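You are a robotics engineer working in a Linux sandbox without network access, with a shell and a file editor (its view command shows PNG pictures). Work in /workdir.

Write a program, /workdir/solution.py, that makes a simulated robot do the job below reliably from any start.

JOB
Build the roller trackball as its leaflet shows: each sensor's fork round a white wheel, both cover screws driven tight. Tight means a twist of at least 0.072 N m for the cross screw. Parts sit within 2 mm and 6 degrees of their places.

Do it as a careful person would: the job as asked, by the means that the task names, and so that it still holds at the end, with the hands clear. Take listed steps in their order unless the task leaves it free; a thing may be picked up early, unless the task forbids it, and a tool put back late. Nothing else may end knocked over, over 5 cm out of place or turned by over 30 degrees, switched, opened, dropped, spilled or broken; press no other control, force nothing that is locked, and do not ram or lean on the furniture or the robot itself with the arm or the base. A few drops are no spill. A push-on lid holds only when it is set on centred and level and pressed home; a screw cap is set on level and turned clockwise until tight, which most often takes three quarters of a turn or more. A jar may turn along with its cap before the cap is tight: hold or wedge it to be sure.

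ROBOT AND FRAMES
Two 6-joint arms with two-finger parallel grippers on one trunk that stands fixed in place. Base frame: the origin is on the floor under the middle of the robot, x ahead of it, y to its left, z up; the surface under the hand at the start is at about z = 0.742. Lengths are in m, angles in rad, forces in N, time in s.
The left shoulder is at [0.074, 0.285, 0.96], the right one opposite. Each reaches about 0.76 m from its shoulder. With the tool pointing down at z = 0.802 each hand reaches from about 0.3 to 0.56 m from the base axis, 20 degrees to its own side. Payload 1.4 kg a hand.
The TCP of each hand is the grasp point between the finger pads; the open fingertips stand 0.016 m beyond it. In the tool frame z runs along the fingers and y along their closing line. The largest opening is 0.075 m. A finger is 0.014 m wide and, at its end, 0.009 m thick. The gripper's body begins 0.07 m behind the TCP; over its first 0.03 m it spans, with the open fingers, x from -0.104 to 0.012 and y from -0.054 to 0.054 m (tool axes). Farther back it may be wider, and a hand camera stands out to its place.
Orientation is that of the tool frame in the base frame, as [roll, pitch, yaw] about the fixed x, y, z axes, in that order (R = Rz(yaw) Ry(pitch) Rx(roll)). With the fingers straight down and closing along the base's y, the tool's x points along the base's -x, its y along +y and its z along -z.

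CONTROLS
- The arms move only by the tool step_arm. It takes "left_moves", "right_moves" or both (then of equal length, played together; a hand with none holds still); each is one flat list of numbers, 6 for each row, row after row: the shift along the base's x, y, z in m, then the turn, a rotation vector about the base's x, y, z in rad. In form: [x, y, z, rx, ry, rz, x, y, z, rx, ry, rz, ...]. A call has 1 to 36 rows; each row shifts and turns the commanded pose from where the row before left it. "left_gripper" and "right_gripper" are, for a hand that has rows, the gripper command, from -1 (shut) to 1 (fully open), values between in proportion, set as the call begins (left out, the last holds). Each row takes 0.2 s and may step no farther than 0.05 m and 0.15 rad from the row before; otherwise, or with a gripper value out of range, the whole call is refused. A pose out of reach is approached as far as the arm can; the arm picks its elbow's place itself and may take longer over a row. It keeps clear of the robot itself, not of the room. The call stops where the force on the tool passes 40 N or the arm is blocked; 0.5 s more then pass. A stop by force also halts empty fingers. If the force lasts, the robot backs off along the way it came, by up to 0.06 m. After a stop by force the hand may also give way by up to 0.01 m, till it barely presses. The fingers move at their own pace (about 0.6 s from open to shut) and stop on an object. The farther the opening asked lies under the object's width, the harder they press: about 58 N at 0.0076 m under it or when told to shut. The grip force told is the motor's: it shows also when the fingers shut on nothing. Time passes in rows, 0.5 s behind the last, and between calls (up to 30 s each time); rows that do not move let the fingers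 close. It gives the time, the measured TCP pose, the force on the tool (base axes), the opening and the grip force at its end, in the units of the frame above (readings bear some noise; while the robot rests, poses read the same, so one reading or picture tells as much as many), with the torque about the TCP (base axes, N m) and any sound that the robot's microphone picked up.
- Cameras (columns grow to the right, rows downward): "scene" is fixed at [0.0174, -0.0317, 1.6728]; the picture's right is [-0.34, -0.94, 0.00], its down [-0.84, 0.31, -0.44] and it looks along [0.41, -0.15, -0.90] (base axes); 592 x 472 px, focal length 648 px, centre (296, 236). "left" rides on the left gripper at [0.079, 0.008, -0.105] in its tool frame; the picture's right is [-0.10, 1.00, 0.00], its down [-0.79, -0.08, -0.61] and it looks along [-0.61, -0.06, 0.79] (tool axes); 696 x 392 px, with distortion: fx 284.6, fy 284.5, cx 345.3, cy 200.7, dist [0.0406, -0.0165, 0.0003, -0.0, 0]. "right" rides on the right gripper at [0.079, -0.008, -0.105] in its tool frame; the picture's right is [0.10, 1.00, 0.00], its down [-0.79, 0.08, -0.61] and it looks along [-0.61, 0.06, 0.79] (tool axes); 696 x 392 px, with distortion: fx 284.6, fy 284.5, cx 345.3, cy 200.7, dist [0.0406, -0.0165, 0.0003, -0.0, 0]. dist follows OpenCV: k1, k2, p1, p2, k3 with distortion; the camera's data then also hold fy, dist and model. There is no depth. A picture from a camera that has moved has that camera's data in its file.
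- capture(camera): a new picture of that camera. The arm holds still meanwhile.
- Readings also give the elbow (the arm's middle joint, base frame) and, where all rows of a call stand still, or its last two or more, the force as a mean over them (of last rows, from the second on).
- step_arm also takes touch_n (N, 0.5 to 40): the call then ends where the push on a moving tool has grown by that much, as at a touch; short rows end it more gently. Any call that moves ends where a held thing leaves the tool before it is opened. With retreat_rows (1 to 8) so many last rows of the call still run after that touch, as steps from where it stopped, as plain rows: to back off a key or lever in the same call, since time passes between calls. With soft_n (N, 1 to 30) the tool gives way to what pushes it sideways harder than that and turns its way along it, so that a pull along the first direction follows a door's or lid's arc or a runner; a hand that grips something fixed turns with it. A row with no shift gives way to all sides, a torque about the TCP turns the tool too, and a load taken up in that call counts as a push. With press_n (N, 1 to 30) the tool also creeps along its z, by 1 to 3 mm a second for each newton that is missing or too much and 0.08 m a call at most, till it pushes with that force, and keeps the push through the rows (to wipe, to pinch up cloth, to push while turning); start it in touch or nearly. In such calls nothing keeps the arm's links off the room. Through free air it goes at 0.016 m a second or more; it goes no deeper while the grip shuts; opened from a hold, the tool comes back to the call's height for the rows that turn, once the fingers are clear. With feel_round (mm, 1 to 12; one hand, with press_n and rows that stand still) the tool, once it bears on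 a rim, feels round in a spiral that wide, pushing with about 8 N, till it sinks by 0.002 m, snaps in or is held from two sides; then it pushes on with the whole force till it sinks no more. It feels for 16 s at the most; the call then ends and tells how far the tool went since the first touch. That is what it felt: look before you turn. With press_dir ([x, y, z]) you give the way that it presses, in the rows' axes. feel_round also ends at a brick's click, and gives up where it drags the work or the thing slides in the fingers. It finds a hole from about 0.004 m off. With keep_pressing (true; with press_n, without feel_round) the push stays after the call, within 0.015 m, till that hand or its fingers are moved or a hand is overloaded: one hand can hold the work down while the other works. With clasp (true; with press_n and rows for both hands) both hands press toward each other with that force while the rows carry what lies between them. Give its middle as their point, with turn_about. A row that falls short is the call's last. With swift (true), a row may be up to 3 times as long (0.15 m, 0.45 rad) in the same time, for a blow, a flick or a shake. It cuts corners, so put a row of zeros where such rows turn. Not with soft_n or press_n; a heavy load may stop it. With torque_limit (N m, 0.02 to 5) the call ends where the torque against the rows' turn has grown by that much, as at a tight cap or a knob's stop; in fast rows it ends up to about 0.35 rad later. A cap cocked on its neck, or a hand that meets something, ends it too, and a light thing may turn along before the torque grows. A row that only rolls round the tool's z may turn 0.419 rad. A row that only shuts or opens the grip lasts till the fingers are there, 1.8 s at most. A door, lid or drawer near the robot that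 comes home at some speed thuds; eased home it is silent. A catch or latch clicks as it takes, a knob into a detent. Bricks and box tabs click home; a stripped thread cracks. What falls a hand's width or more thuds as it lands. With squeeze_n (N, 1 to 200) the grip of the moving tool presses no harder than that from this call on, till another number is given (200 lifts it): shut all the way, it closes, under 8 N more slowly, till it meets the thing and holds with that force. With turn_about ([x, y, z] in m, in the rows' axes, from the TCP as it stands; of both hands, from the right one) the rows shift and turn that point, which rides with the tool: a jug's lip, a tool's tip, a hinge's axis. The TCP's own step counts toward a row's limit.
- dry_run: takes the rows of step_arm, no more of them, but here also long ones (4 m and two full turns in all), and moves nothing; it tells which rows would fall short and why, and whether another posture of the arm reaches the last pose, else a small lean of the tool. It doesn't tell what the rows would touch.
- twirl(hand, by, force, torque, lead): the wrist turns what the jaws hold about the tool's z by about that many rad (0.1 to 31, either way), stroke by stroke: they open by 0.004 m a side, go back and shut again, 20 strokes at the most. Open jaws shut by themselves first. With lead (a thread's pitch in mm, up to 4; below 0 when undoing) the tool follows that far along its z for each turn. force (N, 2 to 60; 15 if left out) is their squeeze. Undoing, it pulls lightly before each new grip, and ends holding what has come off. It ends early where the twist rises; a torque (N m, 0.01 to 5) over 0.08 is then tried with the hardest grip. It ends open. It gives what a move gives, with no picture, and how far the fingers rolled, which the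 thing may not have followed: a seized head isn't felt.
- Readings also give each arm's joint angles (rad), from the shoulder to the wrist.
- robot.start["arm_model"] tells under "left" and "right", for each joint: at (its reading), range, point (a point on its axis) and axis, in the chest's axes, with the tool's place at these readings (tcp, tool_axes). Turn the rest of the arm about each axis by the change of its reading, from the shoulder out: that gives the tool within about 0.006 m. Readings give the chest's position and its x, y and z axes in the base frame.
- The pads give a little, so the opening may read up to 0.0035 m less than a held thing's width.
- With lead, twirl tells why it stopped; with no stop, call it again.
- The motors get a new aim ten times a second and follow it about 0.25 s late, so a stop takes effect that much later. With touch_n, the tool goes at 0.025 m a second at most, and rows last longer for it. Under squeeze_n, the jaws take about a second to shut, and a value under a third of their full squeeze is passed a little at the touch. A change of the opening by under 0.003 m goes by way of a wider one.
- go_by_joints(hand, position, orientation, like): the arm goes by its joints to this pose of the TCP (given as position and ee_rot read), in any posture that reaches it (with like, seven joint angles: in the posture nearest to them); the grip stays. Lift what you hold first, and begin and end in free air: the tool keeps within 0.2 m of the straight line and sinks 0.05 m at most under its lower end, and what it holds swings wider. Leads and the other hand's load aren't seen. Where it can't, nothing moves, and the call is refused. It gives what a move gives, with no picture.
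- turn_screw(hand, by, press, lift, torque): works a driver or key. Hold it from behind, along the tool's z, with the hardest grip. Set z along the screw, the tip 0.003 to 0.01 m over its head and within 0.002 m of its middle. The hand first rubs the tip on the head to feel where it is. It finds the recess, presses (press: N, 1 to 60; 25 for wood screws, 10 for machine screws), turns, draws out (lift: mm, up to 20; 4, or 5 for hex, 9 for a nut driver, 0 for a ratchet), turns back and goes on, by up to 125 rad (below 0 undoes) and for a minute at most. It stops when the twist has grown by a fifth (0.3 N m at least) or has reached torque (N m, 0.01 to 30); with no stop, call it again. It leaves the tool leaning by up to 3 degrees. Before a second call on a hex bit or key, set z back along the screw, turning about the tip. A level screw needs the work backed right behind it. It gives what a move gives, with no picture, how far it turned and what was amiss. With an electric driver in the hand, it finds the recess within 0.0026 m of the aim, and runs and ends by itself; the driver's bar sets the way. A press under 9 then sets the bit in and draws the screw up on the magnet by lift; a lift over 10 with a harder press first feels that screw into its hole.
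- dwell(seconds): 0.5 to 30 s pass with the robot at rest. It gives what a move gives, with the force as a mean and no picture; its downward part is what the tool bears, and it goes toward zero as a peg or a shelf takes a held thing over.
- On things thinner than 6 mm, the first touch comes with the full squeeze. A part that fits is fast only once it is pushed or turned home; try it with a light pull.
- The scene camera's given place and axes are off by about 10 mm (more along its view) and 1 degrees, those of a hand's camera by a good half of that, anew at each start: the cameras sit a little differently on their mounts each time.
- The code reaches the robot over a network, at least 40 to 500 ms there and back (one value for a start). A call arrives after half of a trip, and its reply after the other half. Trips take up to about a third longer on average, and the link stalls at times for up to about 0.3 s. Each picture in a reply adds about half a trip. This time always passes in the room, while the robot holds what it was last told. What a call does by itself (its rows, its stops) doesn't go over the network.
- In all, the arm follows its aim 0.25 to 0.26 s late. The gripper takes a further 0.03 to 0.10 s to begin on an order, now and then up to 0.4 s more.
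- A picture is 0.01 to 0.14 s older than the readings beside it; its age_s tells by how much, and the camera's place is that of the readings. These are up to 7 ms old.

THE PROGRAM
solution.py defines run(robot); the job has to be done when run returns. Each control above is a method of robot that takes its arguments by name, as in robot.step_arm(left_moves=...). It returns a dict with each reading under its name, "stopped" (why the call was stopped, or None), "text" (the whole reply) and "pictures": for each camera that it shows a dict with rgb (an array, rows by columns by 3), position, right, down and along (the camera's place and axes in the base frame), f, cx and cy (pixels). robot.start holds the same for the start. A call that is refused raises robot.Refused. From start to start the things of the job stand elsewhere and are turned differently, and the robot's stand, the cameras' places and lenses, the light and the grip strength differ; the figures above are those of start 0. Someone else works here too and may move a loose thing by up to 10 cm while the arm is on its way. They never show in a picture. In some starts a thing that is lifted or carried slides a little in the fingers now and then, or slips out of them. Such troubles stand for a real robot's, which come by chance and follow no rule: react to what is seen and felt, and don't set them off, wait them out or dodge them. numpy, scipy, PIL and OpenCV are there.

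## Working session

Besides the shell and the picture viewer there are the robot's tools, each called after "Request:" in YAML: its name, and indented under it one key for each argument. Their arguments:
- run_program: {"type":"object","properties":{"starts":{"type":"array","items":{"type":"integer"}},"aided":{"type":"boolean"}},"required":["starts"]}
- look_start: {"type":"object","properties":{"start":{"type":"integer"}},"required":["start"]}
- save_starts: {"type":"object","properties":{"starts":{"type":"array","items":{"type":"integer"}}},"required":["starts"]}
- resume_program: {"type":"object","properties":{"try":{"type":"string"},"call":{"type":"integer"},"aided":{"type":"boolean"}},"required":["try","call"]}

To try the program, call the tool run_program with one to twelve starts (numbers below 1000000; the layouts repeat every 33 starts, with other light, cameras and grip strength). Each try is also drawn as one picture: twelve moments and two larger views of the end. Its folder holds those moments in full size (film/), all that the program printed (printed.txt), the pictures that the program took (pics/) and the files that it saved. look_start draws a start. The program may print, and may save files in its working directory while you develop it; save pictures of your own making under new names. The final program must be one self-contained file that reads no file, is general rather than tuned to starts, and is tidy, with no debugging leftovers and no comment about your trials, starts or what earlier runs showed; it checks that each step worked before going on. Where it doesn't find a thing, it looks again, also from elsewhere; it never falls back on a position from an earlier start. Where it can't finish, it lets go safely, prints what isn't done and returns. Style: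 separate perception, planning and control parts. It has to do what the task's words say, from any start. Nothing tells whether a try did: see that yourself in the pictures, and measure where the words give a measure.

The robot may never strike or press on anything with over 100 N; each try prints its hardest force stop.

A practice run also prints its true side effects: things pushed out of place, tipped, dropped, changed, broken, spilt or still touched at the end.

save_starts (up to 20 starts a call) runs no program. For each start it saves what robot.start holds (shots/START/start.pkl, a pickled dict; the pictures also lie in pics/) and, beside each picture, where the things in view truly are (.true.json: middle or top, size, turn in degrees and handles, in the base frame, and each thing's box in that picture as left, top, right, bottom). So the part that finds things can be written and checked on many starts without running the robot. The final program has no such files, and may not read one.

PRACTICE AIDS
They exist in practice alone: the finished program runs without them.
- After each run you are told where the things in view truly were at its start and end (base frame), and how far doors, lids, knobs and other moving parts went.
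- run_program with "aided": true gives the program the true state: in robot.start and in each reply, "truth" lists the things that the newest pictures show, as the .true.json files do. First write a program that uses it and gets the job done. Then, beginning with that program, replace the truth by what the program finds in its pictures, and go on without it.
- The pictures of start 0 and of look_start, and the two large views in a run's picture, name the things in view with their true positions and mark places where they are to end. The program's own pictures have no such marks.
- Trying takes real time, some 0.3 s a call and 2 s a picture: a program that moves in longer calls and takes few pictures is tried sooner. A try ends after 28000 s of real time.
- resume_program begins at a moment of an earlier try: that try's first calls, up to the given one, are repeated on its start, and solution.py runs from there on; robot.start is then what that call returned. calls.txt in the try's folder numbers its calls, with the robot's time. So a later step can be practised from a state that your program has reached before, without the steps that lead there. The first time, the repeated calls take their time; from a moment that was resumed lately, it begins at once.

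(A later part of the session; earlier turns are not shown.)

```bash
cd /workdir && wc -l src/*.py && ls dev tmp | head -150
```

```text
   216 src/a_geometry.py
   136 src/b_shapes.py
    86 src/c_chain.py
   181 src/d_match.py
   263 src/e_world.py
   196 src/f_search.py
   194 src/g_survey.py
   335 src/h_plan.py
   217 src/i_arm.py
   434 src/j_handle.py
   224 src/k_job.py
  2482 total
dev:
__pycache__
build.sh
cal_f.py
cal_h.py
cal_r.py
cal_s.py
data.py
ed.py
ex.py
fric.py
harness.py
kin.py
kinerr.py
layout.py
lib.py
mock.py
models.py
showfit.py
trailer.py
views.py

tmp:
__pycache__
_m.png
a.png
b.png
c.png
c.txt
calc.pkl
cald.pkl
calf.pkl
calh.pkl
calh2.pkl
calr.pkl
cals.pkl
ck_99_256.pkl
d.png
d.txt
e1.py
e2.py
e3.py
e4.py
e5.py
fr.pkl
m0.png
m1.out
m1.py
m18.png
m2.out
m27.png
m9.png
mo20.pkl
mo9.pkl
mock.out
mont.py
multi.py
o.txt
o1.txt
o2.txt
obs.pkl
pics.py
probeD.pkl
s.png
src_037
src_042
src_044
strokes.py
t1.py
t10.py
t11.py
t12.out
t12.py
t13.py
t14.py
t15.py
t16.py
t17.py
t18.py
t19.py
t2.py
t20.py
t21.py
t22.py
t23.py
t24.py
t25.py
t26.py
t3.py
t30.py
t31.py
t32.py
t33.py
t34.py
t4.py
t40.py
t41.py
t42.py
t5.py
t50.py
t51.py
t52.py
t53.py
t54.py
t55.py
t6.py
t60.py
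t61.py
t62.py
t63.py
t64.py
t7.py
t70.py
t71.py
t72.py
t73.py
t74.py
t75.py
t76.py
t8.py
t9.py
tab.py
tru.py
v.png
v1.png
v1.py
v2.png
v2.py
x_drive.py
x_house.py
x_jam.py
x_loop.py
x_motion.py
x_probe.py
x_screw.py
x_touch.py
```

```bash
cd /workdir && cat src/a_geometry.py src/b_shapes.py src/c_chain.py
```

```text
"""Builds the roller trackball.

The file has four parts: geometry (frames and the shapes of the things), perception
(fitting those shapes to the hand cameras' pictures), planning (grasps, reach, clearance)
and control (moving the soft arms, and the steps of the job).
Poses are 4 x 4 matrices in metres; shapes are written down in millimetres.
"""
import contextlib
import functools
import itertools

import cv2
import numpy as np
from scipy.optimize import least_squares
from scipy.spatial import ConvexHull, cKDTree
from scipy.spatial.transform import Rotation

MM = 1e-3
DEG = np.pi / 180
TABLE = 0.742
HANDS = ("left", "right")
UP = np.array([0.0, 0.0, 1.0])


# ======================================================================================
# Geometry
# ======================================================================================

def skew(v):
    return np.array([[0, -v[2], v[1]], [v[2], 0, -v[0]], [-v[1], v[0], 0]])


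def rotation(vector):
    angle = np.linalg.norm(vector)
    if angle < 1e-12:
        return np.eye(3)
    k = skew(np.asarray(vector) / angle)
    return np.eye(3) + np.sin(angle) * k + (1 - np.cos(angle)) * k @ k


def turn_of(matrix):
    """The rotation vector of a rotation matrix (or of a pose)."""
    sines = np.array([matrix[2, 1] - matrix[1, 2], matrix[0, 2] - matrix[2, 0], matrix[1, 0] - matrix[0, 1]]) / 2
    angle = np.arctan2(np.linalg.norm(sines), (np.trace(matrix[:3, :3]) - 1) / 2)
    return sines / np.sinc(angle / np.pi) if angle < 3 else Rotation.from_matrix(matrix[:3, :3]).as_rotvec()


def pose(position=(0, 0, 0), matrix=np.eye(3)):
    result = np.eye(4)
    result[:3, :3] = matrix
    result[:3, 3] = position
    return result


def shift(x=0.0, y=0.0, z=0.0):
    return pose((x, y, z))


def turn(x=0.0, y=0.0, z=0.0):
    return pose(matrix=rotation((x, y, z)))


def flat(x, y, yaw, z=TABLE):
    return pose((x, y, z), rotation((0, 0, yaw)))


def inverse(frame):
    return pose(-frame[:3, :3].T @ frame[:3, 3], frame[:3, :3].T)


def apply(frame, points):
    """Points carried by a pose, or by each of many poses."""
    offset = frame[:3, 3] if frame.ndim == 2 else frame[..., None, :3, 3]
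    return np.asarray(points) @ np.swapaxes(frame[..., :3, :3], -1, -2) + offset


def nudge(step):
    """The pose of a six-vector: shift, then rotation vector."""
    return pose(step[:3], rotation(step[3:6]))


def step_of(frame):
    return np.r_[frame[:3, 3], turn_of(frame)]


def gap_between(start, end):
    """Shift and turn, in the base's axes, that take one pose to another."""
    return np.r_[end[:3, 3] - start[:3, 3], turn_of(end[:3, :3] @ start[:3, :3].T)]


def moved_by(frame, step):
    return pose(frame[:3, 3] + step[:3], rotation(step[3:6]) @ frame[:3, :3])


def blend(start, end, share):
    return moved_by(start, gap_between(start, end) * share)


def adjoint(frame):
    """The matrix that carries a small step from a frame's own axes into its parent's."""
    matrix = frame[:3, :3]
    return np.block([[matrix, skew(frame[:3, 3]) @ matrix], [np.zeros((3, 3)), matrix]])


def in_own_axes(frame, spread):
    """The covariance, in a frame's own axes, of deviations that are given along and about the base's axes."""
    back = adjoint(pose(matrix=frame[:3, :3].T))
    return back @ np.diag(np.square(spread)) @ back.T


def yaw_of(frame):
    return np.arctan2(frame[1, 0], frame[0, 0])


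def wrap(angle, period=2 * np.pi):
    return (angle + period / 2) % period - period / 2


def unit(vector):
    return vector / np.linalg.norm(vector, axis=-1, keepdims=True)


class Shape:
    """A union of convex pieces, each (corner points in mm, material); clarity is how well its edges tend to show."""

    def __init__(self, pieces, spacing=1.5, clarity=1.0):
        self.pieces, self.materials, self.clarity = pieces, [material for _, material in pieces], clarity
        self.corners = np.vstack([points for points, _ in pieces]) * MM
        self.planes, self.middles, self.radii = [], [], []
        ends, shares, faces = [], [], []
        first = 0
        for points, _ in pieces:
            points = np.asarray(points, float) * MM
            hull = ConvexHull(points)
            self.planes.append(np.unique(hull.equations.round(7), axis=0))
            self.middles.append((points.min(0) + points.max(0)) / 2)
            self.radii.append(np.linalg.norm(points - self.middles[-1], axis=1).max())
            for face, neighbours in enumerate(hull.neighbors):
                for corner, other in enumerate(neighbours):
                    normals = hull.equations[[face, other], :3]
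                    if other < face or normals[0] @ normals[1] > 0.99999:
                        continue
                    a, b = np.delete(hull.simplices[face], corner)
                    count = max(1, int(np.linalg.norm(points[a] - points[b]) / MM / spacing + 0.37))
                    ends += [(first + a, first + b)] * count
                    shares += list((np.arange(count) + 0.5) / count)
                    faces += [normals] * count
            first += len(points)
        self.middles, self.radii = np.array(self.middles), np.array(self.radii)
        self.ends, self.shares, self.faces = np.array(ends), np.array(shares)[:, None], np.array(faces)
        a, b = self.corners[self.ends[:, 0]], self.corners[self.ends[:, 1]]
        self.points, self.tangents = a + (b - a) * self.shares, unit(b - a)
        self.sharp = (self.faces[:, 0] * self.faces[:, 1]).sum(1) < 0.85

    def outline(self, eye):
        """Indices of the edge points that face the eye: creases and silhouettes."""
        facing = np.einsum("nkj,nj->nk", self.faces, eye - self.points) > 0
        return np.flatnonzero((facing[:, 0] != facing[:, 1]) | (facing[:, 0] & self.sharp))

    def cast(self, eye, rays):
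        """For unit rays from the eye: distance, piece and normal of the first hit."""
        depth = np.full(len(rays), np.inf)
        piece = np.full(len(rays), -1)
        normal = np.zeros((len(rays), 3))
        offsets = self.middles - eye
        near = (offsets ** 2).sum(1)[:, None] - (offsets @ rays.T) ** 2 < self.radii[:, None] ** 2
        for index in np.flatnonzero(near.any(1)):
            chosen, planes = np.flatnonzero(near[index]), self.planes[index]
            slope = rays[chosen] @ planes[:, :3].T + 1e-12
            reach = -(planes[:, :3] @ eye + planes[:, 3]) / slope
            entries = np.where(slope < 0, reach, -np.inf)
            face = entries.argmax(1)
            entry = entries[np.arange(len(chosen)), face]
            hit = (entry < np.where(slope > 0, reach, np.inf).min(1)) & (entry > 0) & (entry < depth[chosen])
            chosen = chosen[hit]
            depth[chosen], piece[chosen], normal[chosen] = entry[hit], index, planes[face[hit], :3]
        return depth, piece, normal

    def gap(self, points, cap):
        """About how far points are from the shape, up to a cap; negative inside it."""
        gaps = np.full(len(points), cap)
        near = np.flatnonzero(((points > self.corners.min(0) - cap) & (points < self.corners.max(0) + cap)).all(1))
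        for planes, middle, radius in zip(self.planes, self.middles, self.radii) if len(near) else ():
            chosen = near[((points[near] - middle) ** 2).sum(1) < (radius + cap) ** 2]
            gaps[chosen] = np.minimum(gaps[chosen], (points[chosen] @ planes[:, :3].T + planes[:, 3]).max(1))
        return gaps


def box(xs, ys, zs, material):
    return np.array(list(itertools.product(xs, ys, zs)), float), material


def rod(stations, material, axis=2, at=(0, 0), sides=20):
    """A turned piece along one axis, from (place on the axis, radius) stations."""
    angles = np.arange(sides) * 2 * np.pi / sides
    grow = 2 / (1 + np.cos(np.pi / sides))
    points = np.array([(at[0] + grow * radius * np.cos(a), at[1] + grow * radius * np.sin(a), place)
                       for place, radius in stations for a in angles])
    return np.roll(points, (axis + 1) % 3, axis=1), material


def wall(inner, outer, span, foot, top, bevel, material):
    """A wall across x whose top is bevelled (by width and depth) toward its inner face."""
    way = np.sign(outer - inner)
    profile = [(inner, foot), (outer, foot), (outer, top), (inner + way * bevel[0], top), (inner, top - bevel[1])]
    return np.array([(x, y, z) for x, z in profile for y in span], float), material


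def placed(pieces, x=0.0, y=0.0, z=0.0, yaw=0.0):
    frame = flat(x, y, yaw * DEG, z)
    return [(apply(frame, points), material) for points, material in pieces]


def mirrored(pieces):
    """The pieces reflected in the housing's diagonal."""
    return [(points[:, [1, 0, 2]] * [-1, -1, 1], material) for points, material in pieces]
COLOURS = {name: np.array(rgb, float) for name, rgb in dict(
    table=(.55, .65, .68), grey=(.33, .33, .35), white=(.85, .85, .82), green=(.1, .55, .22),
    black=(.06, .06, .06), finger=(.13, .13, .13), steel=(.62, .6, .56), seal=(.5, .08, .1),
    brass=(.8, .6, .15), blue=(.2, .4, .68), red=(.8, .08, .1), cream=(.92, .88, .78),
    ring=(.18, .18, .18), hollow=(.3, .36, .38), rubber=(.16, .14, .12), handle=(.15, .28, .62),
    zinc=(.3, .28, .26), chrome=(np.nan, np.nan, np.nan)).items()}


def cradle(floor, drop, material):
    """The pair of bearing seats that carries a roller along x."""
    side = [wall(7.95, 10.48, (-16.4, -12.0), floor, 18.95 - drop, (1.05, 1.3), material)]
    seat = [box((12.0, 16.4), (-7.95, 7.95), (floor, 10.3 - drop), material),
            wall(16.57, 18.9, (-7.04, 7.04), floor, 14.6 - drop, (0.8, 1.2), material)]
    seat += placed(side, yaw=90) + [(points * [1, -1, 1], material) for points, _ in placed(side, yaw=90)]
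    return seat + placed(seat, yaw=180)


def housing_pieces():
    pieces = [box((-55, 55), (-55, 55), (0, 6.1), "grey")]
    socket = []
    for yaw, inner, half in ((0, 8.42, 7.9), (90, 5.38, 10.94), (180, 8.42, 7.9), (270, 5.38, 10.94)):
        pieces += placed([box((50.3, 56), (-56, 56), (0, 21.7), "grey"),
                          box((50.3, 53), (-53, 53), (21.7, 25.4), "grey")], yaw=yaw)
        top = 11.06 if yaw == 270 else 17.0
        socket += placed([wall(inner, inner + 2.52, (-half, half), 6.1, top, (0.9, 0.9), "green")], yaw=yaw)
    for at in SCREW_HOLES:
        pieces += [rod([(6.1, 7), (41, 7)], "grey", at=at), rod([(40, 3.1), (41.02, 3.1)], "black", at=at, sides=12)]
    half = placed(cradle(6.1, 0, "white"), 0, 24) + placed(socket, 27, 41)
    return pieces + half + mirrored(half) + placed(cradle(6.1, 0, "white"), 16.97, -16.97, yaw=45)


def rest_pieces():
    pieces = [box((-112, 112), (-52, 52), (0, 5), "blue")]
    for x in REST_CRADLES:
        pieces += placed(cradle(5, 1.05, "blue"), x, -11.75, yaw=90)
    return pieces + [rod([(5, 6), (12, 6)], "blue", at=at) for at in REST_POSTS]


def roller_pieces(drum):
    pieces = [rod([(-12.15, 5.8), (12.15, 5.8)], drum, 0)]
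    for way in (1, -1):
        pieces += [rod([(way * 12.15, 7.1), (way * 16.1, 7.1)], "steel", 0),
                   rod([(way * 12.12, 6.6), (way * 16.13, 6.6)], "seal", 0),
                   rod([(way * 14.0, 3.5), (way * 16.16, 3.5)], "steel", 0, sides=12)]
    return pieces


def cover_pieces():
    holes = [rod([(22, 2.9), (23.12, 2.9)], "black", at=at, sides=12) for at in SCREW_HOLES]
    return holes + [box((-56, 56), (-56, 56), (0, 23.1), "cream"), rod([(23.1, 28.9), (31.2, 28.9)], "ring", sides=32),
                    rod([(23.1, 22.5), (31.22, 22.5)], "hollow", sides=32)]


def ball_pieces():
    return [rod([(25.2 * np.sin(a), 25.2 * np.cos(a)) for a in np.linspace(-1.45, 1.45, 15)], "red", sides=28)]


def finger_pieces(opening):
    """Both fingers in the tool's frame, at an opening in mm."""
    tip = [(3.44, 0.05, 15.05), (-6.09, 0.05, 14.87), (5.38, 2.35, 16.05), (-6.09, 2.35, 13.87),
           (-18.61, -0.05, -0.12), (-16.61, 3.35, -0.12)]
    knee = [(4.54, 2, -9.39), (4.24, 7.5, -9.39), (-27.1, 0.56, -9.39), (-19.1, 7.5, -9.39)]
    root = [(5, 3, -50), (-64.28, 3.23, -50), (5.7, 23.2, -50.3), (-52.3, 20, -50.3), (4, 26, -60),
            (-52.3, 23, -60), (4, 6, -58), (-64.28, 6, -58)]
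    return [((np.array(points) + [0, opening / 2, 0]) * [1, way, 1], "finger")
            for way in (1, -1) for points in (tip + knee, knee + root)]


@functools.lru_cache(maxsize=None)
def jaws(opening):
    """The fingers and the palm, at an opening in mm."""
    return Shape(finger_pieces(opening) + [box((-104, 12), (-54, 54), (-100, -60), "finger")], 2)


SCREW_HOLES = ((41.05, -41.05), (-41.05, 41.05))
REST_CRADLES = (-92.55, -41.24, 9.88)
REST_POSTS = ((56.3, -39.85), (98.3, -39.85))
COVER_FOOT = 21.7
BALL_HEIGHT = 37.7

HOUSING = Shape(housing_pieces())
REST = Shape(rest_pieces())
COVER = Shape(cover_pieces())
BALL = Shape(ball_pieces(), 3, 0.5)
CLOSED = Shape([box((-56, 56), (-56, 56), (0, COVER_FOOT), "grey")] + placed(cover_pieces(), z=COVER_FOOT)
               + placed(ball_pieces(), z=BALL_HEIGHT))
IDLER = Shape(roller_pieces("brass"), 1)
ENCODER = Shape(roller_pieces("steel") + [rod([(16.1, 2.2), (26, 2.2)], "steel", 0, sides=12),
                                          rod([(26, 10.15), (28, 10.15)], "white", 0, sides=24)], 1)
SENSOR = Shape([box((-7.8, 7.8), (-4.7, 2.75), (0, 27.1), "black"), box((-7.8, 7.8), (2.75, 4.7), (0, 27.6), "green"),
                box((-7, 7), (-4.7, 2.75), (27.1, 27.8), "green"), box((2.4, 6.2), (-11, -4.7), (8, 16.5), "black"),
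                box((-6.2, -2.4), (-11, -4.7), (8, 16.5), "black")], 1, 0.8)
SCREW = Shape([rod([(-4, 4.4), (-0.8, 4.4), (0, 3.9)], "zinc"), rod([(-20, 2.5), (-4, 2.5)], "zinc")], 0.8, 0.7)
DRIVER = Shape([rod([(102, 0.8), (97.9, 3.05), (86.2, 3.05)], "rubber", 0, sides=10),
                rod([(86.2, 3.05), (-0.7, 3.05)], "chrome", 0, sides=10),
                rod([(-0.7, 7.2), (-1.9, 11.2), (-6.9, 13.35), (-19.3, 11.9)], "handle", 0),
                rod([(-19.3, 11.9), (-24.7, 12.7)], "handle", 0),
                rod([(-24.7, 12.7), (-42, 15.9), (-56, 16.2), (-85.6, 16.3)], "rubber", 0),
                rod([(-85.6, 16.3), (-95, 15.9), (-100.2, 11), (-101.5, 8.6)], "handle", 0)], 2)


def spot(x, y, z, yaw=0.0):
    """A level pose from millimetres and degrees."""
    return flat(x * MM, y * MM, yaw * DEG, z * MM)


# Where the parts wait on the blue rest, and where they belong in the housing.
ROLLER_RESTS = [spot(x, -11.75, 17.2, 90) for x in REST_CRADLES]
SCREW_RESTS = [spot(x, y, 25.5) for x, y in REST_POSTS]
BALL_REST = spot(78.3, 24.2, 32.6)
ENCODER_SEATS = [spot(0, 24, 17.8), spot(-24, 0, 17.8, -90)]
IDLER_SEAT = spot(16.97, -16.97, 17.8, 45)
SENSOR_SEATS = [spot(27, 41, 6.1), spot(-41, -27, 6.1, 90)]
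BALL_SEAT = spot(0, 0, BALL_HEIGHT)
COVER_SEAT = spot(0, 0, COVER_FOOT)
SCREW_SEATS = [spot(*hole, 53) for hole in SCREW_HOLES]
DRIVER_TIP = np.array([102 * MM, 0, 0])


def resting(shape, matrix):
    """The pose of a shape that is turned in some way, with its middle over the origin and its lowest point level with it."""
    corners = shape.corners @ matrix[:3, :3].T
    return pose(-np.r_[(corners.min(0) + corners.max(0))[:2] / 2, corners[:, 2].min()], matrix[:3, :3])


# The ways in which the parts can lie, the usual way first: turns about x and y, and the range of yaws that differ.
RESTINGS = {shape: [(resting(shape, turn(x * DEG, y * DEG)), yaws) for x, y, yaws in turns] for shape, turns in {
    SENSOR: [(0, 0, 360), (-90, 0, 360), (90, 0, 360), (0, 90, 360), (0, -90, 360)], ENCODER: [(0, -4, 360)], IDLER: [(0, 0, 180)],
    SCREW: [(0, 83, 360)], BALL: [(0, 0, 1)], COVER: [(0, 0, 90), (10, 0, 360)]}.items()}
LYING_DRIVER = spot(0, 0, 14) @ turn(y=4 * DEG)

LOADED_REST = Shape(rest_pieces() + [(apply(frame, points * MM) / MM, material) for shape, frame in zip(
    (ENCODER, ENCODER, IDLER), ROLLER_RESTS) for points, material in shape.pieces])


LARGE = (HOUSING, CLOSED, COVER, REST, LOADED_REST, DRIVER)
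def turns_about(axis, angles):
    k = skew(axis)
    return np.eye(3) + np.sin(angles)[..., None, None] * k + (1 - np.cos(angles))[..., None, None] * (k @ k)


def dot(a, b):
    return (a * b).sum(-1)


def angle_about(axis, a, b):
    return np.arctan2(dot(axis, np.cross(a, b)), dot(a, b))


class Chain:
    """An arm's kinematics: a base yaw, three parallel pitch joints, a wrist yaw and a roll."""

    JOINTS = [0, 1, 3, 4, 5, 6]

    def __init__(self, model, chest):
        self.zero = np.array(model["at"])[self.JOINTS]
        self.limits = np.array(model["range"])[self.JOINTS]
        self.points = np.array(model["point"])[self.JOINTS] + chest
        self.axes = unit(np.array(model["axis"])[self.JOINTS])
        self.tool = pose(np.array(model["tcp"]) + chest, Rotation.from_matrix(np.array(model["tool_axes"]).T).as_matrix())
        self.base = self.points[0] * [1, 1, 0]
        wrist = self.points[5] + self.axes[5] * dot(self.points[4] - self.points[5], self.axes[5])
        self.wrist = apply(inverse(self.tool), wrist)
        self.shoulder = np.array([np.linalg.norm((self.points[1] - self.base)[:2]), self.points[1, 2]])
        self.links = np.linalg.norm(np.diff(self.points[1:4], axis=0), axis=1)
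        side, across = self.plane(self.tool, wrist)[1:]
        self.knuckle = np.array([across, np.cross(across, side)]) @ (self.points[3] - wrist)
        self.signs = np.sign(dot(self.axes, np.array([UP, side, side, side, across, self.tool[:3, 2]])))
        self.origin = self.angles(self.tool)
        self.limits[2, 0] = self.zero[2] - self.origin[2] + 0.2

    def plane(self, tool, wrist):
        """The arm's plane (outward and sideways) and the wrist yaw's axis."""
        outward = unit((wrist - self.base) * [1, 1, 0])
        side = np.cross(UP, outward)
        return outward, side, unit(np.cross(tool[..., :3, 2], side))

    def angles(self, tool):
        wrist = tool[..., :3, :3] @ self.wrist + tool[..., :3, 3]
        outward, side, across = self.plane(tool, wrist)
        knuckle = wrist + self.knuckle[0] * across + self.knuckle[1] * np.cross(across, side)
        reach = dot(knuckle - self.base, outward) - self.shoulder[0] + 1j * (knuckle[..., 2] - self.shoulder[1])
        upper, fore = self.links
        cosine = (np.abs(reach) ** 2 - upper ** 2 - fore ** 2) / (2 * upper * fore)
        elbow = np.arccos(np.clip(cosine, -1, 1))
        lift = -np.angle(reach * np.conj(upper + fore * np.exp(-1j * elbow)))
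        return np.stack([np.arctan2(outward[..., 1], outward[..., 0]), lift, elbow,
                         angle_about(side, outward, across) - lift - elbow,
                         angle_about(across, side, tool[..., :3, 2]),
                         angle_about(tool[..., :3, 2], across, -tool[..., :3, 0])], -1)

    def solve(self, tool):
        """Joint angles for one pose or many; they lie beyond their limits where it is out of reach."""
        joints = self.zero + self.signs * (self.angles(tool) - self.origin)
        middle = self.limits.mean(1)
        return middle + wrap(joints - middle)

    def forward(self, joints):
        """The tool's pose, and each joint's point and axis, for one set of angles or many."""
        matrix, offset = np.eye(3), np.zeros(np.shape(joints)[:-1] + (3,))
        points, axes = [], []
        for index, (point, axis) in enumerate(zip(self.points, self.axes)):
            points.append(matrix @ point + offset)
            matrix = matrix @ turns_about(axis, (joints - self.zero)[..., index])
            offset = points[-1] - matrix @ point
            axes.append(matrix @ axis)
        tool = np.zeros(offset.shape[:-1] + (4, 4)) + np.eye(4)
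        tool[..., :3, :3], tool[..., :3, 3] = matrix @ self.tool[:3, :3], matrix @ self.tool[:3, 3] + offset
        return tool, np.stack(points, -2), np.stack(axes, -2)

    def tool_at(self, joints):
        return self.forward(joints)[0]

    def jacobian(self, joints):
        tool, points, axes = self.forward(joints)
        return np.vstack([np.cross(axes, tool[:3, 3] - points).T, axes.T])

    def leeway(self, joints):
        """How far the nearest joint is from its limit; negative where out of reach."""
        return np.minimum(joints - self.limits[:, 0], self.limits[:, 1] - joints).min(-1)
```

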